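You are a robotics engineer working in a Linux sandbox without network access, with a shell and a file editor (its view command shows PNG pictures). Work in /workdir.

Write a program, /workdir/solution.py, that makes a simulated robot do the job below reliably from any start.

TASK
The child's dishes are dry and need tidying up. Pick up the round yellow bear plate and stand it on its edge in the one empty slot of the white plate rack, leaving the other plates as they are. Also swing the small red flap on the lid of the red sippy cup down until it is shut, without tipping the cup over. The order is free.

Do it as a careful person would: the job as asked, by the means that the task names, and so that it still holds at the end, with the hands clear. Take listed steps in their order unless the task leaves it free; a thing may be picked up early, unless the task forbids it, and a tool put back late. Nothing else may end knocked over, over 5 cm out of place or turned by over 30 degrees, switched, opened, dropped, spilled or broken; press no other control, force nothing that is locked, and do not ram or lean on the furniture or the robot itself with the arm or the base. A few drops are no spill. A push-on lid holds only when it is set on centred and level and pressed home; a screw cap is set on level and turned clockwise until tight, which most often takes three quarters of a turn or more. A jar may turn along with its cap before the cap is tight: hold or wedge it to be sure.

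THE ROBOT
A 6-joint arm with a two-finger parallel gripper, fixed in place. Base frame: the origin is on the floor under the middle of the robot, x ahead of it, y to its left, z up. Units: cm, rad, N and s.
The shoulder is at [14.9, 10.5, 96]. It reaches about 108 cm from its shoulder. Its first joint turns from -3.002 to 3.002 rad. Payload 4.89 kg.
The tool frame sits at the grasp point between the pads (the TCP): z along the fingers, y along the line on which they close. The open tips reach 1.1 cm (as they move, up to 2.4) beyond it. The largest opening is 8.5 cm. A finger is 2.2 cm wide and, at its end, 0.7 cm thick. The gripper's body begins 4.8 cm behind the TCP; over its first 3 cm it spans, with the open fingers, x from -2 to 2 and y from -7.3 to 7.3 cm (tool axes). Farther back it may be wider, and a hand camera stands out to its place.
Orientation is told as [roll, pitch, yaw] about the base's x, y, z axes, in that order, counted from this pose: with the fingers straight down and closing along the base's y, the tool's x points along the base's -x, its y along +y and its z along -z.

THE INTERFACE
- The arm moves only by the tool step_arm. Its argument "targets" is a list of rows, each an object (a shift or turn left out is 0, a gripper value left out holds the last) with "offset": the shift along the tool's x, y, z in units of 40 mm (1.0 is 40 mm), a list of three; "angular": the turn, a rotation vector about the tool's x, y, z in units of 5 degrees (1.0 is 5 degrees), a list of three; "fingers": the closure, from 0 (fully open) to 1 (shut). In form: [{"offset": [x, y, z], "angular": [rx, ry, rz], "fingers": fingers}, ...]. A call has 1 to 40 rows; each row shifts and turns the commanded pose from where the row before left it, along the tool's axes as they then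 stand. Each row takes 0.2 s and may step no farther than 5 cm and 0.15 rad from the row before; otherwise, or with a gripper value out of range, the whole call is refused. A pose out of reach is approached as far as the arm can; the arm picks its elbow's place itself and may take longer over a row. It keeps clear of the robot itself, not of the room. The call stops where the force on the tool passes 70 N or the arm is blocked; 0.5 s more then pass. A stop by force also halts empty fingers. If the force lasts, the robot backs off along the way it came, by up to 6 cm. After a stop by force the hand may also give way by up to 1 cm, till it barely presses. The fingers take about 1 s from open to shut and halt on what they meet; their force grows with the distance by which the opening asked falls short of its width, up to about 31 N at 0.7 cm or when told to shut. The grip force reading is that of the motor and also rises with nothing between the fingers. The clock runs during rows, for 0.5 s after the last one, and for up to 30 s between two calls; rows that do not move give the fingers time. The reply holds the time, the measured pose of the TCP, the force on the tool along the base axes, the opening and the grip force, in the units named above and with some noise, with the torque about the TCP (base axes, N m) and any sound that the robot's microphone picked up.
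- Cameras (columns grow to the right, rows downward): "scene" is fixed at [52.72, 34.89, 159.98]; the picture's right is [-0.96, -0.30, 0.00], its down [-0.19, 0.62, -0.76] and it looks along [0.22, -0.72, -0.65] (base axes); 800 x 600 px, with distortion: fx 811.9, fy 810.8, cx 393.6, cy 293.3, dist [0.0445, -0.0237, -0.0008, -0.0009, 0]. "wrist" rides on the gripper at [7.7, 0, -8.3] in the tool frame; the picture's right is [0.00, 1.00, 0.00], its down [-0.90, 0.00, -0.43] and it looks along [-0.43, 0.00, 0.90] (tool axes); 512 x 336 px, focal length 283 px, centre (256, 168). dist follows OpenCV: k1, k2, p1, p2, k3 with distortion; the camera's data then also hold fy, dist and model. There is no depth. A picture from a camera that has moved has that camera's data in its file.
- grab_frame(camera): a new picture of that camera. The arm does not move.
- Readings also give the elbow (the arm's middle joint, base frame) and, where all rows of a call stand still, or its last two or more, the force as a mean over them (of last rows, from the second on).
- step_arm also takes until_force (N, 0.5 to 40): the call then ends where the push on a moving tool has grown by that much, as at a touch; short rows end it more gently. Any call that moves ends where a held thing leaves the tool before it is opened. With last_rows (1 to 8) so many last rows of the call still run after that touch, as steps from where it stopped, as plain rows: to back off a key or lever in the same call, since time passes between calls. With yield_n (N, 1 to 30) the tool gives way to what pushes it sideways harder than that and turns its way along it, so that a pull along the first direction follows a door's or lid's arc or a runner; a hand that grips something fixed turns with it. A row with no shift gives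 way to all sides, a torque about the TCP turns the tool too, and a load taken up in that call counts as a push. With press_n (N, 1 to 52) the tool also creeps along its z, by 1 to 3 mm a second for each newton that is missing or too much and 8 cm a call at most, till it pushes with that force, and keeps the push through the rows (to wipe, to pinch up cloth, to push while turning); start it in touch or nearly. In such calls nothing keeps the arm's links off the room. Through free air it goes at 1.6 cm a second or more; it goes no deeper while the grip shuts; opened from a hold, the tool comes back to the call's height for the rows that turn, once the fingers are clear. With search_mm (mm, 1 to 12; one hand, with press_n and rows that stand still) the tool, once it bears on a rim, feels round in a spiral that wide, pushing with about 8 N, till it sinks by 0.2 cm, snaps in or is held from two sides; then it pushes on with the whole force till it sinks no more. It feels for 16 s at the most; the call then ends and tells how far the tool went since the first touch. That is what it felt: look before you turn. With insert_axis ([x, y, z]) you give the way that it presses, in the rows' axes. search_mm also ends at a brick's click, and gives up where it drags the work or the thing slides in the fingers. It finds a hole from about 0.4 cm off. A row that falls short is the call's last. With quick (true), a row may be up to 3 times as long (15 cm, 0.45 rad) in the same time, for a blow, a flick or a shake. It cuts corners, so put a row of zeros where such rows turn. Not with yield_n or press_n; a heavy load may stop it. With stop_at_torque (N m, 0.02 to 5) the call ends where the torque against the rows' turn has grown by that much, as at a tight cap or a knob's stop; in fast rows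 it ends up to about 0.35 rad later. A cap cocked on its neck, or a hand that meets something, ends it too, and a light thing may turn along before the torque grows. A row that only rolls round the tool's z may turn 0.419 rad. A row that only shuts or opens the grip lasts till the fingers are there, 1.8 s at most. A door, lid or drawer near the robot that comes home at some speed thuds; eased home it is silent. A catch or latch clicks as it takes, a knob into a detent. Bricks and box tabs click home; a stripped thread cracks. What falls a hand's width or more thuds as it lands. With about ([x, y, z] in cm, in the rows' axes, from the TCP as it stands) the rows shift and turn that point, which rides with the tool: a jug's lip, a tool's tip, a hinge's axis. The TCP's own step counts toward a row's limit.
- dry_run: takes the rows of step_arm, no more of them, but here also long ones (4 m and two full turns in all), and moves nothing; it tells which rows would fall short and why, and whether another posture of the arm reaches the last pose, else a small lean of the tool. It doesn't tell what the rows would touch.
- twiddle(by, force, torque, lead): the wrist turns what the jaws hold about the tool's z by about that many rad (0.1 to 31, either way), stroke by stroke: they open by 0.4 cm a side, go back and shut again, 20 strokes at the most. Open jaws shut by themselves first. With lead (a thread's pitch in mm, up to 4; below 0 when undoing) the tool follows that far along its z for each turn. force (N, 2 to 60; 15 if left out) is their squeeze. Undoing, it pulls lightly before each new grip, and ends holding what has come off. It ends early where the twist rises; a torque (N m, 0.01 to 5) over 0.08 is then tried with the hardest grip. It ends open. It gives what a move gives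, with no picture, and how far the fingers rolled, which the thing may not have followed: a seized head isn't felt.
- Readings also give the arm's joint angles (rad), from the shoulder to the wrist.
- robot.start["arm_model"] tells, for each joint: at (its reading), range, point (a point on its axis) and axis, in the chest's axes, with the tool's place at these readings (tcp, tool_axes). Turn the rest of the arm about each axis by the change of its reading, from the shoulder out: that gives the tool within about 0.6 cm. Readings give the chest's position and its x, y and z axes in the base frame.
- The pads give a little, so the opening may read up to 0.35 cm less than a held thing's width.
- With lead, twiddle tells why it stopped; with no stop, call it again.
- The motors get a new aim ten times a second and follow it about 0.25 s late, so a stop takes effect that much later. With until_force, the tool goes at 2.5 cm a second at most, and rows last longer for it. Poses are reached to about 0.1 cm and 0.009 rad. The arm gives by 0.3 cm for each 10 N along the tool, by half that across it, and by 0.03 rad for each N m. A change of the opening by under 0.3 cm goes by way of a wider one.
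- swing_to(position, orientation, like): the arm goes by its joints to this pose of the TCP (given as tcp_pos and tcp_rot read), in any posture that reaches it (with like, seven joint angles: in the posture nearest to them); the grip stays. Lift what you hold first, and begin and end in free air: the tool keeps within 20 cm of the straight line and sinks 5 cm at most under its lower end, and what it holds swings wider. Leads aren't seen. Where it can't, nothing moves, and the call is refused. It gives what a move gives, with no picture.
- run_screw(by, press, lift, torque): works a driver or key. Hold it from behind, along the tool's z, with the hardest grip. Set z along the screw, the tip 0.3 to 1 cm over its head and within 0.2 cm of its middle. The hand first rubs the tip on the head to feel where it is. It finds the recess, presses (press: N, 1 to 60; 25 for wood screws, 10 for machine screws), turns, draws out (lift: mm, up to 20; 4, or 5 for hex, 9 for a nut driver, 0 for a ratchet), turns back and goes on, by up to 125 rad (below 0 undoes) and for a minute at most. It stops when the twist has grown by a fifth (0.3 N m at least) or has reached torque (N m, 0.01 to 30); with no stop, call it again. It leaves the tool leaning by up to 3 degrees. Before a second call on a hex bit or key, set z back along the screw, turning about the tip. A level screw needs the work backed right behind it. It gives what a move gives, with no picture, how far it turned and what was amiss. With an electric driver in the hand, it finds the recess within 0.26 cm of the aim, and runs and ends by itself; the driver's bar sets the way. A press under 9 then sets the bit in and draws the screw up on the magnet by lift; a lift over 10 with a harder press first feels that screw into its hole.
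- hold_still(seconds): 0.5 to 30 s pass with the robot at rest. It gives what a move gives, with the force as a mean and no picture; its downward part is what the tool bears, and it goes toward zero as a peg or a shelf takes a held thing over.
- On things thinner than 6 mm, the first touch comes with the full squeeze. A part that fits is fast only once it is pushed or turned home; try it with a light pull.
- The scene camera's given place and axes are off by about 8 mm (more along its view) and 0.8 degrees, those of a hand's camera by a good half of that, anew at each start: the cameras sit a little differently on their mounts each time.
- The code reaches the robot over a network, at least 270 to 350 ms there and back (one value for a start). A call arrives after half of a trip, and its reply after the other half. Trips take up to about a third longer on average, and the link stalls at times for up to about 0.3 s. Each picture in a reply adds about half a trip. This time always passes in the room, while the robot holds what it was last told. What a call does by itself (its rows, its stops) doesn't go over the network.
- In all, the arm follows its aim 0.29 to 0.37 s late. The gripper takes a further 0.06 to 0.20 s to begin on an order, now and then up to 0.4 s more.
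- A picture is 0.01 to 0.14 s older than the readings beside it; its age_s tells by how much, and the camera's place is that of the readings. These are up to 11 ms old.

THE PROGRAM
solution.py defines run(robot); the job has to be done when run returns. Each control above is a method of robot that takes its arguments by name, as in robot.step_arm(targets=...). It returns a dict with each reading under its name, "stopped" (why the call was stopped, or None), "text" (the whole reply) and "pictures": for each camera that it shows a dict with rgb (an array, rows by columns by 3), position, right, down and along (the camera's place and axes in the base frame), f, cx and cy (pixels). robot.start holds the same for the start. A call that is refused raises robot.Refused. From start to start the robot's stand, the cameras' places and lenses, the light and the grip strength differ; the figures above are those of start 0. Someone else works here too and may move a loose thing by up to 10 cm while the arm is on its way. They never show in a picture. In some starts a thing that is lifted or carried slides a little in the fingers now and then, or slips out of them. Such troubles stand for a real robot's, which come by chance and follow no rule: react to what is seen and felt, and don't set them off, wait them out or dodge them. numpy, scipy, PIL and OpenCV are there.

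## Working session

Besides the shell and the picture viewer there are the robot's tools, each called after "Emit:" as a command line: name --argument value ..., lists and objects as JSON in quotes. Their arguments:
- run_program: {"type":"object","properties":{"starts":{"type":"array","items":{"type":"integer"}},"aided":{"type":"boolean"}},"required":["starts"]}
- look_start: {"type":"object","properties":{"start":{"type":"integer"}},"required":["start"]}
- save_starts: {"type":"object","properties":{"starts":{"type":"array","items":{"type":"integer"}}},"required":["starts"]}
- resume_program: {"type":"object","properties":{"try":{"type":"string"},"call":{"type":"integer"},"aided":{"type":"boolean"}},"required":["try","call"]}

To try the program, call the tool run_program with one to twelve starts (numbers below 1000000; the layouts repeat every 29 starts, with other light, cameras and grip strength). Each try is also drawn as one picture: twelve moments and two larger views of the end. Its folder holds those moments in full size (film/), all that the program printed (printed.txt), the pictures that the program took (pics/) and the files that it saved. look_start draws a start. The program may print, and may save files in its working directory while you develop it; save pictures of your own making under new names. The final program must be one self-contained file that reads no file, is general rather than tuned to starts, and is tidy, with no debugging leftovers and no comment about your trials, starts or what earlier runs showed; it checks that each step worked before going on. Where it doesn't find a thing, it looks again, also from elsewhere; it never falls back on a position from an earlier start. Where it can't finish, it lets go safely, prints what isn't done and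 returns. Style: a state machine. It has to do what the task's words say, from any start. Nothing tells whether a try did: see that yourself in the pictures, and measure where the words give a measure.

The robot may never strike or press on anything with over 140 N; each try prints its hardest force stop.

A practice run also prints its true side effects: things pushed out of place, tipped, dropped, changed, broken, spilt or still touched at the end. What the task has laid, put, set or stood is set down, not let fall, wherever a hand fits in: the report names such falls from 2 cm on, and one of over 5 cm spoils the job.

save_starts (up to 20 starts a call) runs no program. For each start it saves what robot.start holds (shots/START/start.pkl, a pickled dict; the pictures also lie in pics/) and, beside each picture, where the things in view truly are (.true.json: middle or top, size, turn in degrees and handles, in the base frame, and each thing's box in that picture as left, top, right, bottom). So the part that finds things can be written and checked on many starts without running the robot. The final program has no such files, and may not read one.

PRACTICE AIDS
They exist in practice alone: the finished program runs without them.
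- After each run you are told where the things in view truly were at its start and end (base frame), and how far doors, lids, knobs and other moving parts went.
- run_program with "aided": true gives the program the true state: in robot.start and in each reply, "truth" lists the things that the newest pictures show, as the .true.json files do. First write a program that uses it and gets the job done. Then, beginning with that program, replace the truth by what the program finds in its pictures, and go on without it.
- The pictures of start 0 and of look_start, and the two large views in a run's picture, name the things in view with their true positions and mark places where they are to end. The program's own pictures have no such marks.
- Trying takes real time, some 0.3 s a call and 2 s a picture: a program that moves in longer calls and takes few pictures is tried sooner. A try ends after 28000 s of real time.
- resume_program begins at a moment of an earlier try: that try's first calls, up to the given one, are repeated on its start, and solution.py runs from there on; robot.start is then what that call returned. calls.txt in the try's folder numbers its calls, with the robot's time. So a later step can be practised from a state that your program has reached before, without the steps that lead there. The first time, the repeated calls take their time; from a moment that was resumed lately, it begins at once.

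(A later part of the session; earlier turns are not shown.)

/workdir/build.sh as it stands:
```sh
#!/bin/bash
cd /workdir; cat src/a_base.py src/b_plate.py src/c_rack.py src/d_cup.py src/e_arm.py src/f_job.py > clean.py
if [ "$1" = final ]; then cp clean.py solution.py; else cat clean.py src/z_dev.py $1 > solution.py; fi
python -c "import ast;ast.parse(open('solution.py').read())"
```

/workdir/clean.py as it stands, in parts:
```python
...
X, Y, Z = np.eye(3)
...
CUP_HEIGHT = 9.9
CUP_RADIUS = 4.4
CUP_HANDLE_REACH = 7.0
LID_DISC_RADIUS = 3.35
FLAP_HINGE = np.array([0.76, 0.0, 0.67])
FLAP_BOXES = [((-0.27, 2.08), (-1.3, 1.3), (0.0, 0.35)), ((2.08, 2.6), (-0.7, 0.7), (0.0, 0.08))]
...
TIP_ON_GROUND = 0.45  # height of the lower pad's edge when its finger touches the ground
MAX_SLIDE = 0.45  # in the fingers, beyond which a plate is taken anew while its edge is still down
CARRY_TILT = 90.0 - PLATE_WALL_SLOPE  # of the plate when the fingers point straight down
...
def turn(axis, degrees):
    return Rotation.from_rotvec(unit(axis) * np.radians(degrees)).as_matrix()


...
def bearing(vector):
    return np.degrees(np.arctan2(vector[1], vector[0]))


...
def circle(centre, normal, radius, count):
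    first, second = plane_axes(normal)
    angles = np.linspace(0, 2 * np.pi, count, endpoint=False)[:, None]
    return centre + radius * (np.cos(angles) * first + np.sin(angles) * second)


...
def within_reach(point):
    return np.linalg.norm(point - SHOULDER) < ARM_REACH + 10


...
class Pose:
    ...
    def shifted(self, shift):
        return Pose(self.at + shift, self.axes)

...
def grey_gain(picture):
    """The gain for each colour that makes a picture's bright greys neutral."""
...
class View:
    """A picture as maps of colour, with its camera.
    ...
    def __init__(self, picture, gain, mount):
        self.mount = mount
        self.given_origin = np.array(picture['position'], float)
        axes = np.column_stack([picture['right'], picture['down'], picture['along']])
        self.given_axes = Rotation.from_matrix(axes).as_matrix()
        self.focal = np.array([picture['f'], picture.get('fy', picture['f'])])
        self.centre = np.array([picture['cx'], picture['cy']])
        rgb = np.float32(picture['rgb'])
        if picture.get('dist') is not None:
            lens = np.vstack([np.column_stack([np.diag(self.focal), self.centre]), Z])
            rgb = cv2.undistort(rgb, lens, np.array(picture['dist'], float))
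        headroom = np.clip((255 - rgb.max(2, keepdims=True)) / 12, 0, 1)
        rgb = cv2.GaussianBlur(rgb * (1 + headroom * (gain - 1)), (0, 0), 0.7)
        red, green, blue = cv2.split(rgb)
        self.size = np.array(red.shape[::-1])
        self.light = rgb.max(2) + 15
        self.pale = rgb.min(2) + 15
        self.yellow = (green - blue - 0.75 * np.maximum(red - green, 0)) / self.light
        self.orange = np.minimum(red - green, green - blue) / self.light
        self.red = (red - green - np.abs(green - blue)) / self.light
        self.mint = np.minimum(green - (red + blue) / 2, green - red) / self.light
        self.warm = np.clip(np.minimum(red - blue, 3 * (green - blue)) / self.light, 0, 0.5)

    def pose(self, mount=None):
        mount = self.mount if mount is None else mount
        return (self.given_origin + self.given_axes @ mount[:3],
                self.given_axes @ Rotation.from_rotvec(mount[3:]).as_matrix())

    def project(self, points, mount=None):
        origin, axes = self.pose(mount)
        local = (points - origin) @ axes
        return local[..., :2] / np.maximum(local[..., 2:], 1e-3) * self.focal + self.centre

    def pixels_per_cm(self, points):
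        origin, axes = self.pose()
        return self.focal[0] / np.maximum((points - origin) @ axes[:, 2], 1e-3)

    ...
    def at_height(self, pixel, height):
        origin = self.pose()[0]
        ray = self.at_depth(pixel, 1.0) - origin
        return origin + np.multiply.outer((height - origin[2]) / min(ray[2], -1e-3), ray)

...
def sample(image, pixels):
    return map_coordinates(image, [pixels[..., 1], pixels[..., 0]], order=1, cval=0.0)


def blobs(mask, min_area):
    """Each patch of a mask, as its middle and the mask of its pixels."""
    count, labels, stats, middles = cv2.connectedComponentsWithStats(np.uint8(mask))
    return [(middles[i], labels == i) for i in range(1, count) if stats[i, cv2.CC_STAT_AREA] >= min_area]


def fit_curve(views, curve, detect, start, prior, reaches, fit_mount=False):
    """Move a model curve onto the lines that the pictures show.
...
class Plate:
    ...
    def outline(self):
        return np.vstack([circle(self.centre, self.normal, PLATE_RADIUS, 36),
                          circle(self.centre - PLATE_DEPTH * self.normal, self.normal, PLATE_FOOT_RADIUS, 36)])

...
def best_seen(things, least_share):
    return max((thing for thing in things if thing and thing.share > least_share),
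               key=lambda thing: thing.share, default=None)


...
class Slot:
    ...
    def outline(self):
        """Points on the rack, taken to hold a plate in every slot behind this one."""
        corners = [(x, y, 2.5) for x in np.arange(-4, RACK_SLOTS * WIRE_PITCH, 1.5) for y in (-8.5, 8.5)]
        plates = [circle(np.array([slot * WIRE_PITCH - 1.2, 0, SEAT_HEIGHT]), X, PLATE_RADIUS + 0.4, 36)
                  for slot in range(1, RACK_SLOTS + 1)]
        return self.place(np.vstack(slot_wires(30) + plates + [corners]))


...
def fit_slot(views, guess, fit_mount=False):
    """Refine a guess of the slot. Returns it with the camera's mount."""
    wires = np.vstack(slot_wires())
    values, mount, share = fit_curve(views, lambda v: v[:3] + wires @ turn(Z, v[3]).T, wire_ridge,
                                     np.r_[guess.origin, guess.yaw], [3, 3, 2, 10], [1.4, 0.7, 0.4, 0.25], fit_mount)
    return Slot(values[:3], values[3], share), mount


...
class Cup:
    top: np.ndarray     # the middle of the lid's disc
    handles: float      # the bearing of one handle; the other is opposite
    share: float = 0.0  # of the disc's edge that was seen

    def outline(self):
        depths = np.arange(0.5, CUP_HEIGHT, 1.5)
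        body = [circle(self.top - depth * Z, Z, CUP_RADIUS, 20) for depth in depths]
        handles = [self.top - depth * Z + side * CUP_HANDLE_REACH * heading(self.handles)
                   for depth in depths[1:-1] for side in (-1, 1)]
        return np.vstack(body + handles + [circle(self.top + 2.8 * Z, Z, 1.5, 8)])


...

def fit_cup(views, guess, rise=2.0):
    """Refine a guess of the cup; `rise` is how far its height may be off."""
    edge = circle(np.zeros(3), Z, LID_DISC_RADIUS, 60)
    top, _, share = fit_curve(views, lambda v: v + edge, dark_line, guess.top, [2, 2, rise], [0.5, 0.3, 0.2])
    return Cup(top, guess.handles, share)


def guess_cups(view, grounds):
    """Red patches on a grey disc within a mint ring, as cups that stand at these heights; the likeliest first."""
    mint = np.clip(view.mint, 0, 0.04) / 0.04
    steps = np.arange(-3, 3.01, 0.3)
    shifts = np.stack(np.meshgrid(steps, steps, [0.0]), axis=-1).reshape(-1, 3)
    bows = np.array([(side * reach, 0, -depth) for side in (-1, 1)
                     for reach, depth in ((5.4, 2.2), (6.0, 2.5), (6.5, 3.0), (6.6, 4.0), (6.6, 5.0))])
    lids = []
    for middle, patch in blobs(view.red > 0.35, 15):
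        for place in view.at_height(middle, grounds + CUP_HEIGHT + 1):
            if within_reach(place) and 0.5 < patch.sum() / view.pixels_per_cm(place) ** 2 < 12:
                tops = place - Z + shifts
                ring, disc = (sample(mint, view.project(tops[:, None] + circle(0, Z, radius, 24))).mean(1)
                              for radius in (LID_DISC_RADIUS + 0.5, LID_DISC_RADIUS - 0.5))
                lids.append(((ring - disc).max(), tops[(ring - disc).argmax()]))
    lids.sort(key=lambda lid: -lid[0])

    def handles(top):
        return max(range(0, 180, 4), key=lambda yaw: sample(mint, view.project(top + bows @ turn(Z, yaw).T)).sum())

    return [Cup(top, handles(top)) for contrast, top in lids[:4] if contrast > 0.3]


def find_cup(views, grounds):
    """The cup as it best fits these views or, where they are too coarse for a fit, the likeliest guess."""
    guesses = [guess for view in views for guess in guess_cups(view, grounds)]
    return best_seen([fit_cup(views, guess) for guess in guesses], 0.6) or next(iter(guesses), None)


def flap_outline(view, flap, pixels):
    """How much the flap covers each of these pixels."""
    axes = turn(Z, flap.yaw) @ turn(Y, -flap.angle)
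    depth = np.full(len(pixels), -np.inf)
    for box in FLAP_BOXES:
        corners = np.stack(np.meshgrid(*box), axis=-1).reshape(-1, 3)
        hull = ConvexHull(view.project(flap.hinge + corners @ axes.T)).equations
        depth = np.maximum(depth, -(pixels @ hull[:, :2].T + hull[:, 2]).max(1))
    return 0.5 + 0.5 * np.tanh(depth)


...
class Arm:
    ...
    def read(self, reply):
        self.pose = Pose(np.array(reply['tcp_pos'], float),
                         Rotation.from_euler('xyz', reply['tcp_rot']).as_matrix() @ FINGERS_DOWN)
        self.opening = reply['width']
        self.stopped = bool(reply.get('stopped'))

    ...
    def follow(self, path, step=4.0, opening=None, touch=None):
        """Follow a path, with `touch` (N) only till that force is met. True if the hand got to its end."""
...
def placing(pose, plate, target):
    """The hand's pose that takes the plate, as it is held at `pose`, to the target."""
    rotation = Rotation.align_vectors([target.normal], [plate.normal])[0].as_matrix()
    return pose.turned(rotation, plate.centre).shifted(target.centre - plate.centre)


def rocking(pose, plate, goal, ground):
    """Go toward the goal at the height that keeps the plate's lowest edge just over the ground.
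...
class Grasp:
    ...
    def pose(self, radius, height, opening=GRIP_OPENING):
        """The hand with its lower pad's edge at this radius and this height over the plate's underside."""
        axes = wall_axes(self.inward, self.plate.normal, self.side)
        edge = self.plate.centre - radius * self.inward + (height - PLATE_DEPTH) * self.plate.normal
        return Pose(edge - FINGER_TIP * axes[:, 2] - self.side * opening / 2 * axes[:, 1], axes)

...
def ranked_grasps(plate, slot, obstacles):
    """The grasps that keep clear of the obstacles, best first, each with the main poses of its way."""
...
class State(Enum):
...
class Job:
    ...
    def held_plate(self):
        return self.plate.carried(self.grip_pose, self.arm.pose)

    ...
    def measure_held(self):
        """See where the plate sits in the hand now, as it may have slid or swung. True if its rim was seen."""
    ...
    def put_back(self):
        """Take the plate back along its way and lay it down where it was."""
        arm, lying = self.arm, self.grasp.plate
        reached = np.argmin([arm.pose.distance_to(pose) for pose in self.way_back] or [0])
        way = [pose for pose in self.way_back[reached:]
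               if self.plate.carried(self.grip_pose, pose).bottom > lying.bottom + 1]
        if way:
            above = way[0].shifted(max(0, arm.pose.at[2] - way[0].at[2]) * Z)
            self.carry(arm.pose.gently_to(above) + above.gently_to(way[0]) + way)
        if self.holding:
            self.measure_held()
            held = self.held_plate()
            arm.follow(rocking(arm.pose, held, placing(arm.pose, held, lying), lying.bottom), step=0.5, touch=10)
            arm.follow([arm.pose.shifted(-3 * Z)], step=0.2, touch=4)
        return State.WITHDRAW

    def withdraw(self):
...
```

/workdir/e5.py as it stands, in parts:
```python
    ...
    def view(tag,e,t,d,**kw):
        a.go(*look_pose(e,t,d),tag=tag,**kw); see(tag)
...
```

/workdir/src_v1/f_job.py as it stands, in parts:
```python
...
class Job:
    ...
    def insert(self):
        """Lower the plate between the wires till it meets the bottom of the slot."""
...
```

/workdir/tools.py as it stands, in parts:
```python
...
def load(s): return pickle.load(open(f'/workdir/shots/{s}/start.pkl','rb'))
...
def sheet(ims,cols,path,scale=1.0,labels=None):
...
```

```bash
cd /workdir; python sm.py 023; cut -c1-130 runs/023_start62/moves.txt | grep -v -e '->' | sed -n 1,150p; grep -e '->' runs/023_start62/moves.txt | sed -e 's/np.float64//g; s/array//g' | cut -c1-20,150-260
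```

```text
023_start62 SURVEY MEASURE_SLOT PLAN_GRASP APPROACH GRIP TIP_UP PUT_BACK WITHDRAW SURVEY MEASURE_SLOT PLAN_GRASP APPROACH GRIP TIP_UP LIFT ENTER SEAT RELEASE CHECK_PLATE CHECK_FLAP SHUT_FLAP CHECK_FLAP SHUT_FLAP CHECK_FLAP FINISH rel [8.1, 7.9, 8.1, 8.0, 8.4, None] seat [108.93] Fmax 8 tilt 85 ['(-6, 1, 6)'] []
023_start63 SURVEY MEASURE_SLOT PLAN_GRASP APPROACH GRIP TIP_UP LIFT ENTER HOLD_OVER_SLOT PUT_BACK WITHDRAW SURVEY MEASURE_SLOT PLAN_GRASP APPROACH GRIP TIP_UP LIFT ENTER SEAT RELEASE CHECK_PLATE CHECK_FLAP SHUT_FLAP CHECK_FLAP FINISH rel [7.8, 7.8, 8.0, None, None, 8.1, 8.0, 8.1, None] seat [108.56] Fmax 7 tilt 85 ['(-6, 1, 6)'] []
/workdir/runs/023_start62 [55.49, 7.75, 115.97]
TEST ('slide',)
SURVEY
   1 pic {'camera': 'scene'}
      TRUTH yellow bear plate [ 94.  -11.   89.9] -90.0 0 None
      TRUTH front plate rack slot [ 79.7 -30.9  89.7] -90.0 None None
      TRUTH sippy cup flap [ 81.6   2.4 100.1] None None 110.0
      TRUTH sippy cup lid [81.8  2.4 95.1] -86.0 0 None
   2 dry every row is in reach
   3 8  [65.17, -10.61, 127.44] F [-0.9, 0.2, -0.8] w 8.52 t 3.5   
   4 pic {'camera': 'wrist'}
MEASURE_SLOT
   5 16  [64.98, -26.47, 111.33] F [-0.2, 1.6, 0.3] w 8.52 t 8.6   
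   6 pic {'camera': 'wrist'}
   7 16  [68.7, -31.22, 112.36] F [1.2, 0.3, 0.2] w 8.52 t 13.2   
   8 pic {'camera': 'wrist'}
   9 16  [65.42, -33.91, 110.89] F [0.4, -0.8, -0.3] w 8.52 t 17.8   
   10 pic {'camera': 'wrist'}
PLAN_GRASP
   11 16  [78.75, -14.95, 114.63] F [-0.2, 0.1, 0.3] w 8.52 t 22.4   
   12 pic {'camera': 'wrist'}
   13 8  [78.78, -7.26, 114.52] F [0.1, -1.0, 0.7] w 8.52 t 25.4   
   14 pic {'camera': 'wrist'}
   15 dry every row is in reach
APPROACH
   16 pic {'camera': 'scene'}
   17 16  [76.8, -12.77, 107.02] F [-0.8, -0.6, 0.1] w 3.24 t 33.0   
   18 pic {'camera': 'wrist'}
   19 pic {'camera': 'scene'}
   20 4 4 [81.71, -12.14, 94.47] F [0.0, 0.2, 1.0] w 3.24 t 40.5   
   21 pic {'camera': 'wrist'}
   22 pic {'camera': 'scene'}
GRIP
   23 4 4 [81.79, -12.24, 92.7] F [0.1, 0.0, -0.7] w 3.24 t 43.3   
   24 9 3 [81.87, -12.29, 92.04] F [1.1, -0.3, 1.5] w 3.24 t 45.6 stopped in row 7: the force on the tool changed by as much a  
   25 1  [81.86, -12.26, 92.13] F [-0.4, 1.0, -0.2] w 3.24 t 46.7   
   26 11 8 [86.0, -11.89, 92.19] F [-1.5, -0.2, -1.3] w 3.27 t 49.8   
   27 1  [85.57, -11.74, 91.59] F [0.0, -0.3, 0.8] w 1.76 t 51.5   
   28 1  [85.18, -11.88, 91.16] F [0.3, 0.2, 4.4] w 0.79 t 53.3   
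   29 1  [85.26, -11.9, 91.31] F [6.0, -0.3, 5.9] w 0.44 t 54.8   
   30 pic {'camera': 'wrist'}
      TRUTH yellow bear plate [ 94.9 -10.7  90.1] -88.0 2 None
TIP_UP
   31 20  [83.6, -11.2, 102.95] F [2.3, -0.9, 1.3] w 0.44 t 60.6   
   32 pic {'camera': 'wrist'}
      TRUTH yellow bear plate [ 89.2 -10.5  95.1] -84.0 46 None
PUT_BACK
   33 pic {'camera': 'wrist'}
   34 37 10 [83.45, -11.31, 102.66] F [1.5, -0.6, -0.3] w 0.44 t 63.9 stopped in row 4: the force on the tool changed by as much a
   35 15 4 [83.38, -11.35, 102.56] F [-0.3, 0.4, -0.5] w 0.37 t 65.4 stopped in row 4: the force on the tool changed by as much a 
WITHDRAW
   36 1  [83.36, -11.34, 102.51] F [-1.7, -0.2, -1.1] w 1.23 t 67.4   
   37 7 15 [83.2, -11.34, 109.48] F [0.4, 0.4, 0.2] w 1.23 t 71.1   
   38 4  [78.21, -11.22, 115.53] F [0.7, 0.4, 0.1] w 1.23 t 72.8   
SURVEY
   39 pic {'camera': 'scene'}
      TRUTH yellow bear plate [ 86.9 -10.8  89.9] -81.0 0 None
      TRUTH sippy cup flap [ 81.    1.9 100.1] None None 110.0
      TRUTH sippy cup lid [81.1  1.8 95.1] -135.0 0 None
   40 dry every row is in reach
   41 16  [58.13, -10.31, 127.3] F [0.0, 0.2, -0.3] w 8.52 t 77.9   
   42 pic {'camera': 'wrist'}
MEASURE_SLOT
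PLAN_GRASP
   43 8  [71.43, -14.62, 115.24] F [0.0, -0.2, -0.2] w 8.52 t 81.0   
   44 pic {'camera': 'wrist'}
   45 8  [71.43, -6.67, 115.12] F [-0.5, 0.0, -0.6] w 8.52 t 83.9   
   46 pic {'camera': 'wrist'}
   47 dry every row is in reach
APPROACH
   48 pic {'camera': 'scene'}
   49 16  [69.61, -9.0, 106.97] F [0.1, -0.6, -0.7] w 3.17 t 91.7   
   50 pic {'camera': 'wrist'}
   51 pic {'camera': 'scene'}
   52 4 4 [74.58, -9.48, 94.41] F [-0.1, 0.0, 0.0] w 3.17 t 99.3   
   53 pic {'camera': 'wrist'}
   54 pic {'camera': 'scene'}
GRIP
   55 4 4 [74.76, -9.42, 92.79] F [0.4, -0.1, 0.0] w 3.17 t 102.2   
   56 9 3 [74.73, -9.47, 92.02] F [0.4, -0.1, -1.0] w 3.17 t 104.7 stopped in row 8: the force on the tool changed by as much a  
   57 1  [74.75, -9.5, 92.12] F [-0.2, -0.4, -0.2] w 3.17 t 105.8   
   58 11 8 [78.95, -9.92, 92.11] F [-1.5, 0.1, -1.0] w 3.19 t 108.9   
   59 1  [78.51, -9.85, 91.57] F [0.1, -0.4, -0.4] w 1.81 t 110.6   
   60 1  [78.21, -9.84, 91.14] F [3.3, 0.4, 3.0] w 0.66 t 112.4   
   61 1  [78.21, -9.84, 91.17] F [4.2, -0.9, 2.5] w 0.54 t 113.9   
   62 pic {'camera': 'wrist'}
      TRUTH yellow bear plate [ 87.8 -10.8  89.9] -81.0 0 None
TIP_UP
   63 20  [78.4, -9.86, 103.42] F [2.0, -1.0, -1.7] w 0.54 t 119.7   
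   64 pic {'camera': 'wrist'}
      TRUTH yellow bear plate [ 83.8 -10.4  95.4] -85.0 48 None
      TRUTH sippy cup flap [ 80.6   2.4 100.2] None None 110.1
      TRUTH sippy cup lid [80.9  2.1 95.2] -135.0 4 None
LIFT
   65 40  [78.14, -11.49, 114.19] F [0.0, -0.3, -3.2] w 0.54 t 129.4   
   66 pic {'camera': 'wrist'}
      TRUTH yellow bear plate [ 79.7 -11.4 104.3] 94.0 91 None
      TRUTH sippy cup flap [ 81.1   1.9 100.1] None None 110.1
      TRUTH sippy cup lid [81.2  1.8 95.1] -132.0 0 None
ENTER
   67 2  [77.9, -11.46, 114.2] F [-0.2, -0.4, -3.6] w 0.54 t 131.6   
   68 34 4 [77.85, -31.19, 110.47] F [-0.1, 0.3, -3.2] w 0.54 t 140.7   
   69 pic {'camera': 'wrist'}
SEAT
   70 20 4 [77.85, -31.14, 108.93] F [0.6, -0.4, -1.9] w 0.54 t 144.2 stopped in row 11: the force on the tool changed by as much 
RELEASE
   71 5 3 [79.1, -31.07, 108.92] F [-0.4, -0.1, -3.3] w 0.54 t 146.1   
   72 1  [79.13, -31.08, 108.94] F [0.1, -0.7, -0.4] w 1.68 t 147.7   
   73 8  [74.86, -30.89, 114.5] F [-1.0, 0.0, 0.0] w 1.68 t 150.2   
CHECK_PLATE
   74 16  [68.61, -30.93, 113.07] F [-0.7, 0.5, -0.2] w 8.48 t 154.3   
   75 pic {'camera': 'wrist'}
CHECK_FLAP
   76 8  [77.01, -2.51, 113.25] F [0.6, -1.0, -0.3] w 0.0 t 157.3   
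   77 pic {'camera': 'wrist'}
      TRUTH yellow bear plate [ 80.1 -31.   98.9] 92.0 85 None
   78 8  [76.87, 4.88, 110.39] F [0.2, -0.2, 0.4] w 0.0 t 160.3   
   79 pic {'camera': 'wrist'}
SHUT_FLAP
   80 dry every row is in reach
   81 8  [83.15, 0.01, 108.22] F [-0.6, 0.1, -0.1] w 0.0 t 164.1   
   82 pic {'camera': 'wrist'}
   83 11 3 [83.04, 0.11, 102.98] F [0.9, 0.6, -0.1] w 0.0 t 167.9   
   84 9 3 [79.74, 3.09, 103.03] F [0.3, -1.0, 0.1] w 0.0 t 170.6   
   85 9 6 [79.58, 3.25, 101.9] F [-0.1, -0.7, 0.6] w 0.0 t 173.2 stopped in row 9: the force on the tool changed by as much a  
   86 4  [79.55, 3.26, 108.25] F [-0.4, -0.2, 0.0] w 0.0 t 174.9   
CHECK_FLAP
   87 8  [77.18, -2.85, 113.06] F [-0.6, 0.1, 0.2] w 0.0 t 177.4   
   88 pic {'camera': 'wrist'}
      TRUTH sippy cup flap [ 80.5   2.4 100.1] None None 66.0
   89 8  [77.03, 5.03, 110.22] F [-0.5, 1.7, 0.5] w 0.0 t 180.4   
   90 pic {'camera': 'wrist'}
SHUT_FLAP
   91 dry every row is in reach
   92 8  [82.99, 0.07, 108.22] F [-0.4, 0.3, 0.1] w 0.0 t 184.3   
   93 pic {'camera': 'wrist'}
   94 11 3 [83.08, 0.07, 103.04] F [0.1, 0.0, -0.7] w 0.0 t 187.8   
   95 10 3 [79.64, 3.14, 102.87] F [0.0, 0.0, -0.5] w 0.0 t 190.8   
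   96 9 6 [79.59, 3.28, 101.93] F [0.8, -0.5, 1.1] w 0.0 t 193.4 stopped in row 9: the force on the tool changed by as much a thud
   97 4  [79.55, 3.28, 108.23] F [-0.7, 0.3, -0.7] w 0.0 t 195.1   
CHECK_FLAP
   98 8  [77.1, -2.76, 113.23] F [0.5, 0.7, 0.5] w 0.0 t 197.8   
   99 pic {'camera': 'wrist'}
      TRUTH sippy cup flap [80.   2.9 99.3] None None -0.0
   100 8  [77.08, 5.09, 110.14] F [-0.1, 0.5, -0.2] w 0.0 t 200.8   
   101 pic {'camera': 'wrist'}
FINISH
   102 5  [64.99, 5.14, 118.14] F [-0.6, -0.6, 0.6] w 0.0 t 203.7   
   -> MEASURE_SLOT c31,  2.55, 97.93]), 96, (0.95)) flap None grasp None
   -> PLAN_GRASP cpu,  2.55, 97.93]), 96, (0.95)) flap None grasp None
   -> APPROACH cpu 2 2.47, 98.91]), 96, (0.86)) flap None grasp (6, -1, 6)
   -> GRIP cpu 0.8 p7, 98.91]), 96, (0.86)) flap None grasp (6, -1, 6)
   -> TIP_UP cpu 0.54,  2.47, 98.91]), 96, (0.86)) flap None grasp (6, -1, 6)
   -> PUT_BACK cpu 04,  2.47, 98.91]), 96, (0.86)) flap None grasp (6, -1, 6)
   -> WITHDRAW cpu 04,  2.47, 98.91]), 96, (0.86)) flap None grasp (6, -1, 6)
   -> SURVEY cpu 0.0  2.47, 98.91]), 96, (0.86)) flap None grasp (6, -1, 6)
   -> MEASURE_SLOT c94,  2.26, 97.75]), 48, (0.92)) flap None grasp (6, -1, 6)
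   -> PLAN_GRASP cpu,  2.26, 97.75]), 48, (0.92)) flap None grasp (6, -1, 6)
   -> APPROACH cpu 20.99,  1.9 , 98.89]), 88, (0.9)) flap None grasp (-6, 1, 6)
   -> GRIP cpu 0.9 p,  1.9 , 98.89]), 88, (0.9)) flap None grasp (-6, 1, 6)
   -> TIP_UP cpu 0.4.9 , 98.89]), 88, (0.9)) flap None grasp (-6, 1, 6)
   -> LIFT cpu 0.4 p,  1.9 , 98.89]), 88, (0.9)) flap None grasp (-6, 1, 6)
   -> ENTER cpu 0.5 9,  1.9 , 98.89]), 88, (0.9)) flap None grasp (-6, 1, 6)
   -> SEAT cpu 0.1 p , 98.89]), 88, (0.9)) flap None grasp (-6, 1, 6)
   -> RELEASE cpu 0.1.9 , 98.89]), 88, (0.9)) flap None grasp (-6, 1, 6)
   -> CHECK_PLATE cp([80.99,  1.9 , 98.89]), 88, (0.9)) flap None grasp (-6, 1, 6)
   -> CHECK_FLAP cpu[80.99,  1.9 , 98.89]), 88, (0.9)) flap None grasp (-6, 1, 6)
   -> SHUT_FLAP cpu 81.14,  1.85, 98.81]), 48, (0.94)) flap [138.12 111.99] grasp (-6, 1, 6)
   -> CHECK_FLAP cpu[81.14,  1.85, 98.81]), 48, (0.94)) flap [138.12 111.99] grasp (-6, 1, 6)
   -> SHUT_FLAP cpu 81.12,  1.84, 98.8 ]), 48, (0.94)) flap [137.56  68.11] grasp (-6, 1, 6)
   -> CHECK_FLAP cpu[81.12,  1.84, 98.8 ]), 48, (0.94)) flap [137.56  68.11] grasp (-6, 1, 6)
   -> FINISH cpu 0.609,  1.82, 98.83]), 52, (0.94)) flap [138.32  -5.4 ] grasp (-6, 1, 6)
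   -> None cpu 0.0 p,  1.82, 98.83]), 52, (0.94)) flap [138.32  -5.4 ] grasp (-6, 1, 6)
```

View /workdir/runs/023_start62/film.png

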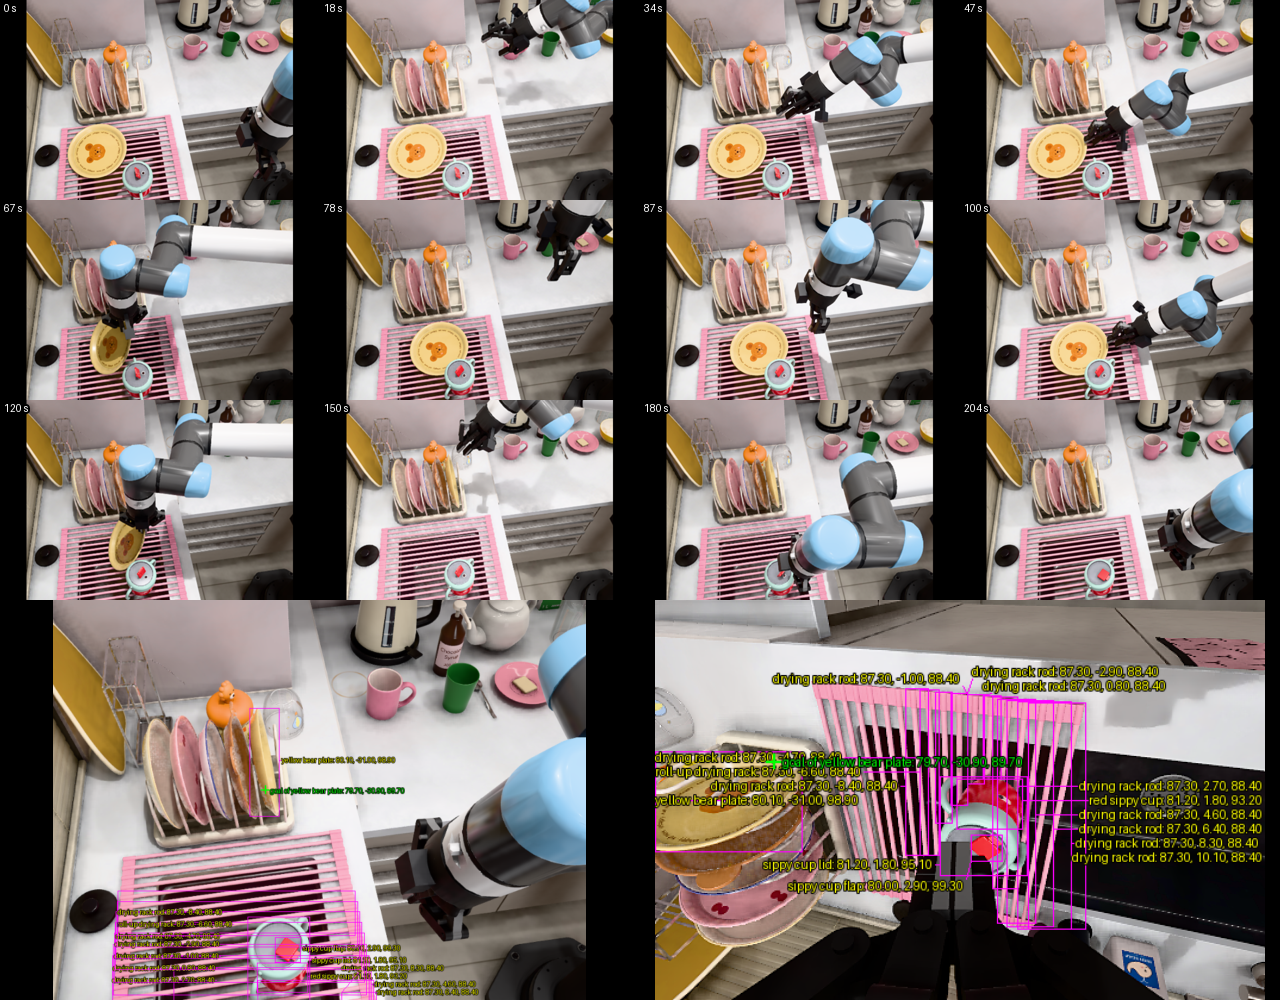

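```bash
cd /workdir; python - <<'E'
import pickle
L=pickle.load(open('runs/023_start62/log.pkl','rb'))
for i in (31,34,35,84,85,96):
    print(i,L[i-1][1]['text'][:520].replace('\n',' | '));print()
E
grep -A6 '^PUT_BACK' runs/023_start63/moves.txt | cut -c1-150; grep -A3 -e '^TIP_UP' -e '^PUT_BACK' runs/023_start62/moves.txt | grep -e '->' | cut -c1-130;  grep -A8 '^WITHDRAW' runs/023_start63/moves.txt | cut -c1-150
```

```text
31 time_s: 60.6 | tcp_pos: [83.6, -11.2, 102.95] | tcp_rot: [0.005, -0.016, -1.461] | contact_force: [2.3, -0.9, 1.3] | wrist_torque: [0.08, -0.57, -0.04] | width: 0.44 | grasp_force: 37.2 | joint angles: [-0.312, 0.714, 0.0, 0.885, 1.609, 1.581, 1.148] | elbow: [32.65, -7.86, 128.17] | joints allow a turn about the tool's z of: [1.92, -4.189] | chest position: [-0.01, -0.0, 95.99] | chest axes: [[1.0, 0.0, 0.0], [0.0, 1.0, 0.0], [0.0, 0.0, 1.0]]

34 time_s: 63.9 | tcp_pos: [83.45, -11.31, 102.66] | tcp_rot: [0.04, -0.005, -1.463] | contact_force: [1.5, -0.6, -0.3] | wrist_torque: [0.08, -0.38, -0.01] | width: 0.44 | grasp_force: 36.5 | joint angles: [-0.321, 0.688, 0.0, 0.942, 1.67, 1.559, 1.141] | elbow: [31.93, -7.78, 128.88] | joints allow a turn about the tool's z of: [1.92, -4.189] | chest position: [-0.01, -0.0, 95.99] | chest axes: [[1.0, 0.0, -0.0001], [0.0, 1.0, 0.0], [0.0001, 0.0, 1.0]] | stopped in row 4: the force on the tool changed by as much as was asked; the commanded

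35 time_s: 65.4 | tcp_pos: [83.38, -11.35, 102.56] | tcp_rot: [0.047, -0.004, -1.461] | contact_force: [-0.3, 0.4, -0.5] | wrist_torque: [0.13, -0.3, 0.04] | width: 0.37 | grasp_force: 37.0 | joint angles: [-0.323, 0.684, 0.0, 0.955, 1.681, 1.553, 1.138] | elbow: [31.69, -7.69, 129.14] | joints allow a turn about the tool's z of: [1.92, -4.189] | chest position: [-0.01, -0.0, 95.99] | chest axes: [[1.0, 0.0, 0.0], [0.0, 1.0, 0.0], [0.0, 0.0, 1.0]] | stopped in row 4: the force on the tool changed by as much as was asked; the commanded pose n

84 time_s: 170.6 | tcp_pos: [79.74, 3.09, 103.03] | tcp_rot: [-0.002, 0.0, -0.733] | contact_force: [0.3, -1.0, 0.1] | wrist_torque: [0.02, 0.01, -0.02] | width: 0.0 | grasp_force: 31.7 | joint angles: [-0.14, 0.588, 0.0, 1.087, 1.676, 1.573, 0.593] | elbow: [29.55, -2.4, 131.33] | joints allow a turn about the tool's z of: [2.443, -3.665] | chest position: [-0.01, -0.0, 95.99] | chest axes: [[1.0, 0.0, 0.0], [0.0, 1.0, 0.0], [0.0, 0.0, 1.0]]

85 time_s: 173.2 | tcp_pos: [79.58, 3.25, 101.9] | tcp_rot: [-0.002, 0.0, -0.733] | contact_force: [-0.1, -0.7, 0.6] | wrist_torque: [0.0, 0.01, 0.0] | width: 0.0 | grasp_force: 31.7 | joint angles: [-0.138, 0.588, 0.0, 1.115, 1.703, 1.573, 0.595] | elbow: [29.55, -2.4, 131.33] | joints allow a turn about the tool's z of: [2.443, -3.665] | chest position: [-0.01, -0.0, 95.99] | chest axes: [[1.0, 0.0, 0.0], [0.0, 1.0, 0.0], [0.0, 0.0, 1.0]] | stopped in row 9: the force on the tool changed by as much as was asked; the commanded pose now lies

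96 time_s: 193.4 | tcp_pos: [79.59, 3.28, 101.93] | tcp_rot: [0.002, 0.002, -0.737] | contact_force: [0.8, -0.5, 1.1] | wrist_torque: [0.02, 0.02, -0.01] | width: 0.0 | grasp_force: 29.8 | joint angles: [-0.14, 0.588, 0.0, 1.115, 1.703, 1.567, 0.597] | elbow: [29.4, -2.63, 131.44] | joints allow a turn about the tool's z of: [2.443, -3.665] | chest position: [-0.01, -0.0, 95.99] | chest axes: [[1.0, 0.0, 0.0], [0.0, 1.0, 0.0], [0.0, 0.0, 1.0]] | heard: thud | stopped in row 9: the force on the tool changed by as much as was asked; the commande

PUT_BACK
   41 40  [67.27, -8.09, 112.77] F [-0.6, -0.2, -3.5] w 0.44 t 102.0   
   42 11  [75.19, -10.14, 104.39] F [-0.1, -0.2, -3.9] w 0.44 t 105.1   
   43 pic {'camera': 'wrist'}
      TRUTH yellow bear plate [ 80.4 -10.8  96.3] -96.0 50 None
   44 40 10 [74.52, -9.46, 91.57] F [-0.5, -0.4, -2.8] w 0.44 t 115.0   
   45 1 10 [74.49, -9.33, 91.18] F [-0.5, 0.0, -3.0] w 0.44 t 116.1   
WITHDRAW
   47 1  [74.58, -9.42, 91.26] F [0.4, -1.1, 2.3] w 1.2 t 118.9   
   48 8 15 [69.26, -8.27, 95.59] F [0.4, -0.4, -1.2] w 1.2 t 122.6   
   49 4  [64.18, -8.54, 101.74] F [-1.0, -0.6, -0.6] w 1.2 t 124.3   
   -> SURVEY cpu 0.0 plate (array([ 80.14, -10.85,  96.57]), array([ 0.75, -0.14,  0.64]), np.float64(0.65)) slot None cup (array([71.65,  2.47, 98.92
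SURVEY
   50 pic {'camera': 'scene'}
      TRUTH yellow bear plate [ 83.9 -11.   89.9] -93.0 0 None
   51 dry every row is in reach
```

```bash
cd /workdir; grep -H 'TRUTH sippy cup flap' runs/*/moves.txt | awk '{v=$NF; if (v>2 && v<108) print}' | cut -c1-140; python - <<'E'
import pickle,glob,numpy as np
out=[]
for d in sorted(glob.glob('runs/01[4-9]_*')+glob.glob('runs/02*')):
    try: L=pickle.load(open(d+'/log.pkl','rb'))
    except: continue
    R=[r for s,r in L if s=='shut_flap' and 'tcp_pos' in r and not r.get('pictures',{}).get('xx')]
    for i,r in enumerate(R):
        if r.get('stopped'):
            out.append((d[5:],r['tcp_pos'][2],r['contact_force'][2],R[i-1].get('heard'),r.get('heard'),R[i+1].get('heard') if i+1<len(R) else None))
print(len(out))
from collections import Counter
print(Counter(str(o[3:]) for o in out))
print([o for o in out if not o[4]])
print(np.percentile([o[1] for o in out],[0,10,50,90,100]))
E
```

```text
runs/017_start48/moves.txt:      TRUTH sippy cup flap [ 80.8   2.3 100.1] None None 59.1
runs/023_start62/moves.txt:      TRUTH sippy cup flap [ 80.5   2.4 100.1] None None 66.0
56
Counter({"(None, 'thud', None)": 54, '(None, None, None)': 2})
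[('017_start48', 101.96, 0.4, None, None, None), ('023_start62', 101.9, 0.6, None, None, None)]
[101.9  101.93 101.94 101.96 101.97]
```

```bash
cd /workdir; python - <<'E'
def rep(a,b):
    global s
    assert s.count(a)==1,(s.count(a),a)
    s=s.replace(a,b)
p='src/d_cup.py'; s=open(p).read()
old=s[s.index('def fit_cup'):s.index('def flap_outline')]
new='''def fit_cup(views, guess, rise=2.0):
    """Refine a guess of the cup; `rise` is how far its height may be off."""
    edge = circle(np.zeros(3), Z, LID_DISC_RADIUS, 60)
    top, _, share = fit_curve(views, lambda v: v + edge, dark_line, guess.top, [2, 2, rise], [0.5, 0.3, 0.2])
    return Cup(top, guess.handles, share)


def guess_cups(view, grounds):
    """Red patches on a grey disc within a mint ring, as cups that stand at these heights; the likeliest first."""
    steps = np.arange(-3, 3.01, 0.3)
    shifts = np.stack(np.meshgrid(steps, steps, [0.0]), axis=-1).reshape(-1, 3)
    guesses = []
    for middle, patch in blobs(view.red > 0.35, 15):
        for place in view.at_height(middle, grounds + CUP_HEIGHT + 1):
            if within_reach(place) and 0.5 < patch.sum() / view.pixels_per_cm(place) ** 2 < 12:
                tops = place - Z + shifts
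                ring, disc = (sample(view.mint, view.project(tops[:, None] + circle(0, Z, radius, 24))).mean(1)
                              for radius in (LID_DISC_RADIUS + 0.5, LID_DISC_RADIUS - 0.5))
                guesses.append(((ring - disc).max(), Cup(tops[(ring - disc).argmax()])))
    guesses.sort(key=lambda guess: -guess[0])
    return [cup for contrast, cup in guesses[:4] if contrast > 0.3]


def find_cup(views, grounds):
    """The cup as it best fits these views or, where they are too coarse for a fit, the likeliest guess."""
    guesses = [guess for view in views for guess in guess_cups(view, grounds)]
    if not guesses:
        return None
    cup = best_seen([fit_cup(views, guess) for guess in guesses], 0.6) or guesses[0]
    bows = np.array([(side * reach, 0, -depth) for side in (-1, 1) for reach, depth in CUP_HANDLE_SHAPE])
    cup.handles = max(range(0, 180, 4), key=lambda yaw: sum(
        sample(view.mint, view.project(cup.top + bows @ turn(Z, yaw).T)).sum() for view in views))
    return cup


'''
s=s.replace(old,new)
rep('''    top: np.ndarray     # the middle of the lid's disc
    handles: float      # the bearing of one handle; the other is opposite
    share: float = 0.0  # of the disc's edge that was seen
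''','''    top: np.ndarray       # the middle of the lid's disc
    handles: float = 0.0  # the bearing of one handle; the other is opposite
    share: float = 0.0    # of the disc's edge that was seen
''')
open(p,'w').write(s)
p='src/a_base.py'; s=open(p).read()
rep("CUP_HANDLE_REACH = 7.0\n","CUP_HANDLE_REACH = 7.0\nCUP_HANDLE_SHAPE = [(5.4, 2.2), (6.0, 2.5), (6.5, 3.0), (6.6, 4.0), (6.6, 5.0)]  # outward, downward\n")
rep("self.mint = np.minimum(green - (red + blue) / 2, green - red) / self.light","self.mint = np.clip(np.minimum(green - (red + blue) / 2, green - red) / self.light / 0.04, 0, 1)")
rep("MAX_SLIDE = 0.45","MAX_SLIDE = 0.7")
open(p,'w').write(s)
p='src/f_job.py'; s=open(p).read()
rep('''        if self.holding:
            self.measure_held()
            held = self.held_plate()
            arm.follow(rocking(arm.pose, held, placing(arm.pose, held, lying), lying.bottom), step=0.5, touch=10)
            arm.follow([arm.pose.shifted(-3 * Z)], step=0.2, touch=4)
        return State.WITHDRAW
''','''        for gap in (0.6, 1.3, 2.0):
            if not self.holding:
                return State.WITHDRAW
            self.measure_held()
            held = self.held_plate()
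            laying = rocking(arm.pose, held, placing(arm.pose, held, lying), lying.bottom + gap)
            if arm.follow(laying, step=0.5, touch=10):
                break
        arm.follow([arm.pose.shifted(-4 * Z)], step=0.2, touch=4)
        return State.WITHDRAW
''')
open(p,'w').write(s)
E
./build.sh; cat > tmp/c3.py <<'E'
import sys; sys.path.insert(0,'/workdir')
exec(open('/workdir/clean.py').read())
import pickle,glob
from tools import sheet
np.set_printoptions(precision=2,suppress=True,linewidth=170)
for d in ['/workdir/runs/023_start62']+sorted(glob.glob('/workdir/runs/022_*')):
    L=pickle.load(open(d+'/log.pkl','rb'))
    W=[(s,r['pictures']['wrist']) for s,r in L if 'wrist' in r.get('pictures',{}) and 'tcp_pos' not in r]
    if not W: W=[(s,r['pictures']['wrist']) for s,r in L if 'wrist' in r.get('pictures',{})]
    g=grey_gain(W[0][1])
    sl=[p for s,p in W if s=='measure_slot'][:3]
    k=int(d.split('start')[1])%29; k={21:1,22:2,23:1,24:2,25:1,26:2,27:1,28:2}.get(k,k%3); sh=np.array([[0,0,0],[5,5,0],[-5,5,0]][k],float)
    mount=fit_slot([View(p,g,np.zeros(6)) for p in sl],Slot(np.array([74.7,-35.9,88])+sh,0),True)[1]
    P=[p for s,p in W if s=='plan_grasp']
    print(d[-11:],[ (c.top,c.handles,round(c.share,2)) for i in range(0,len(P),2) for c in [find_cup([View(p,g,mount) for p in P[i:i+2]],88+np.array([-2.,0,2]))]])
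    if '62' in d: sheet([p['rgb'] for p in P],2,'/workdir/tmp/v1.png',1.2)
E
python tmp/c3.py
```

```text
023_start62 [(array([81.61,  2.46, 98.93]), 96, np.float64(0.86)), (array([80.98,  1.9 , 98.89]), 44, np.float64(0.9))]
022_start52 [(array([81.65,  2.38, 98.87]), 96, np.float64(0.88))]
022_start53 [(array([71.69,  2.52, 98.84]), 96, np.float64(0.86))]
022_start54 [(array([81.72,  2.37, 98.88]), 96, np.float64(0.85))]
022_start55 [(array([71.64,  2.44, 98.84]), 96, np.float64(0.89))]
022_start56 [(array([81.66,  2.39, 98.88]), 96, np.float64(0.85))]
022_start57 [(array([71.8 ,  2.46, 98.85]), 96, np.float64(0.88))]
022_start58 [(array([76.65, -2.51, 98.88]), 96, np.float64(0.9))]
022_start59 [(array([81.75,  2.43, 98.77]), 96, np.float64(0.86))]
022_start60 [(array([71.63,  2.41, 98.99]), 96, np.float64(0.87))]
022_start61 [(array([76.69, -2.54, 98.9 ]), 96, np.float64(0.88))]
```

View /workdir/tmp/v1.png

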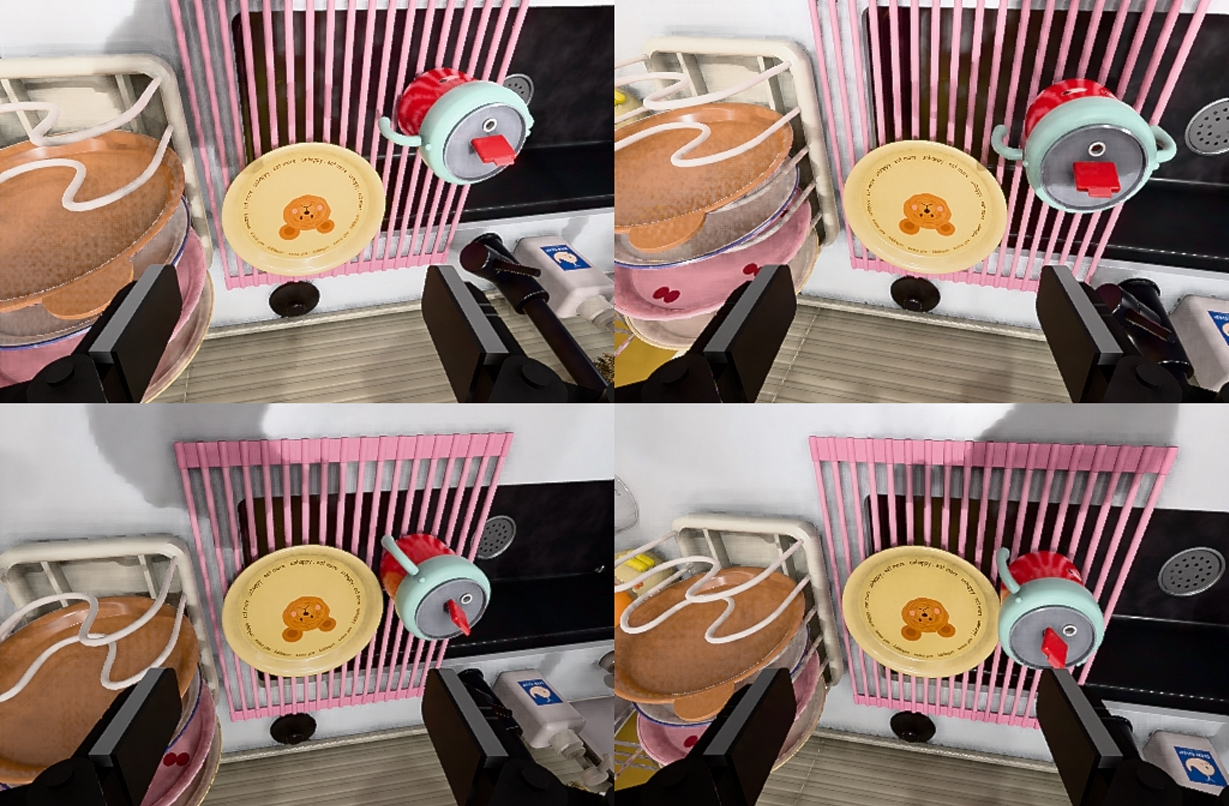

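```bash
cd /workdir; cat tmp/h2.py | head -30; cat > tmp/cov.py <<'E'
import sys,time
exec(open('/workdir/clean.py').read())
from multiprocessing import Pool
np.set_printoptions(precision=2,suppress=True,linewidth=170)
slot=Slot(np.array([74.7,-35.9,88.]),0.0)
P0=np.array([89,-16,90.95]); C0=np.array([76.8,-2.6,98.75])
def one(a):
    what,dx,dy=a
    if np.hypot(dx,dy)>10.5: return '     '
    p=Plate(P0+(what=='p')*np.array([dx,dy,0.]),Z.copy()); c=Cup(C0+(what=='c')*np.array([dx,dy,0.]),96)
    obs=cKDTree(np.vstack([slot.outline(),c.outline()]))
    if np.linalg.norm((p.centre-c.top)[:2])<9.43+3.6 or p.centre[1]-9.43<slot.origin[1]+8.8 or p.centre[0]+9.43>103.5: return '  #  '
    if cKDTree(slot.outline()).query(c.outline())[0].min()<0.5: return '  #  '
    r=ranked_grasps(p,slot,obs)
    return '%4d%s'%(bearing(r[0][0].inward),'+' if r[0][0].side>0 else '-') if r else ' none'
for what in 'pc':
    xs=range(10,-11,-2); ys=range(10,-11,-2)
    with Pool(2) as Q: R=Q.map(one,[(what,x,y) for x in xs for y in ys])
    print(what,'   '+''.join('%5d'%y for y in ys))
    for i,x in enumerate(xs): print('%4d '%x+''.join(R[i*len(ys):(i+1)*len(ys)]))
E
time python tmp/cov.py
```

```text
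exec(open('/workdir/clean.py').read())
import time
np.set_printoptions(precision=2,suppress=True,linewidth=170)
slot=Slot(np.array([74.7,-35.9,88.05]),0); cup=Cup(np.array([76.8,-2.6,98.7]),94)
pl=Plate(np.array([88.7,-16.1,91.0]),Z.copy())
ob=cKDTree(np.vstack([slot.outline(),cup.outline()]))
t=time.time(); R=ranked_grasps(pl,slot,ob); print(time.time()-t,len(R))
for g,path in R[:8]:
    grip=g.around(opening=.5); tip=g.tipping(grip,pl); lift=g.lifting(tip[-1],pl.carried(grip,tip[-1]),slot)
    cl=[round(float(ob.query(pl.carried(grip,p).outline())[0].min()),1) for p in path[5:-2]]
    print(round(bearing(g.inward)),g.side,g.rise,'hand',round(hand_clearance(ob,path[:-2]),1),'rim',cl,'len',np.linalg.norm(np.diff([p.at for p in lift],axis=0),axis=1).sum().round(1), len(path))
print(np.array([p.at for p in R[0][1]]).round(0).tolist())
p       10    8    6    4    2    0   -2   -4   -6   -8  -10
  10                       #    #    #                      
   8             #    #    #    #    #    #    #            
   6        #    #    #    #    #    #    #    #    #       
   4        29+  18+  11+   6+  -6+  #    #    #    #       
   2  -54-  24+  18+  11+  18-  11-  #    #    #    #    #  
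   0   #    35-  11+  11+   0+  -6+  #    #    #    #    #  
  -2   #    #    #     0+   0+  -6+  #    #    #    #    #  
  -4        #    #    #    -6+  -6+  #    #    #    #       
  -6        #    #    #    #     0+  #    #    #    #       
  -8             #    #    #   -12+  #    #    #            
 -10                       #    11+  #                      
c       10    8    6    4    2    0   -2   -4   -6   -8  -10
  10                       -6+   0+  #                      
   8            -12+ -12+   0+ -12+  #    #    #            
   6       -12+ -12+ -12+ -24+   0+  #    #    #    #       
   4       -12+ -12+ -12+ -12+  -6+  -6+  #    #    #       
   2  -12+ -12+ -12+ -12+ -12+  -6+  -6+   0+  #    #    #  
   0  -12+ -12+ -12+ -12+ -12+  -6+   0+   6+ -72- -78+  #  
  -2  -12+ -12+ -12+ -12+  -6+   0+   0+   6+ -66- -60- -60-
  -4       -12+ -12+ -12+  -6+   0+ -72- -72- -66- -60-     
  -6       -12+ -12+ -12+  -6+   0+   0+   6+ -60- -60-     
  -8            -12+ -12+  -6+   0+ -60- -60- -66-          
 -10                      -12+  -6+   0+                    
real	1m36.667s
user	3m6.088s
sys	0m0.090s
```

```bash
cd /workdir; cat > tmp/t.py <<'E'

TESTS = {'62': ('slide',), '65': ('move', 4, 0), '68': ('move', 3, 7), '64': ('move', -6, 0), '67': ('drop', 8), '66': ('drop', 22)}
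E
cat x3.py tmp/t.py > tmp/x.py; ./build.sh tmp/x.py
```

```text
(no output)
```

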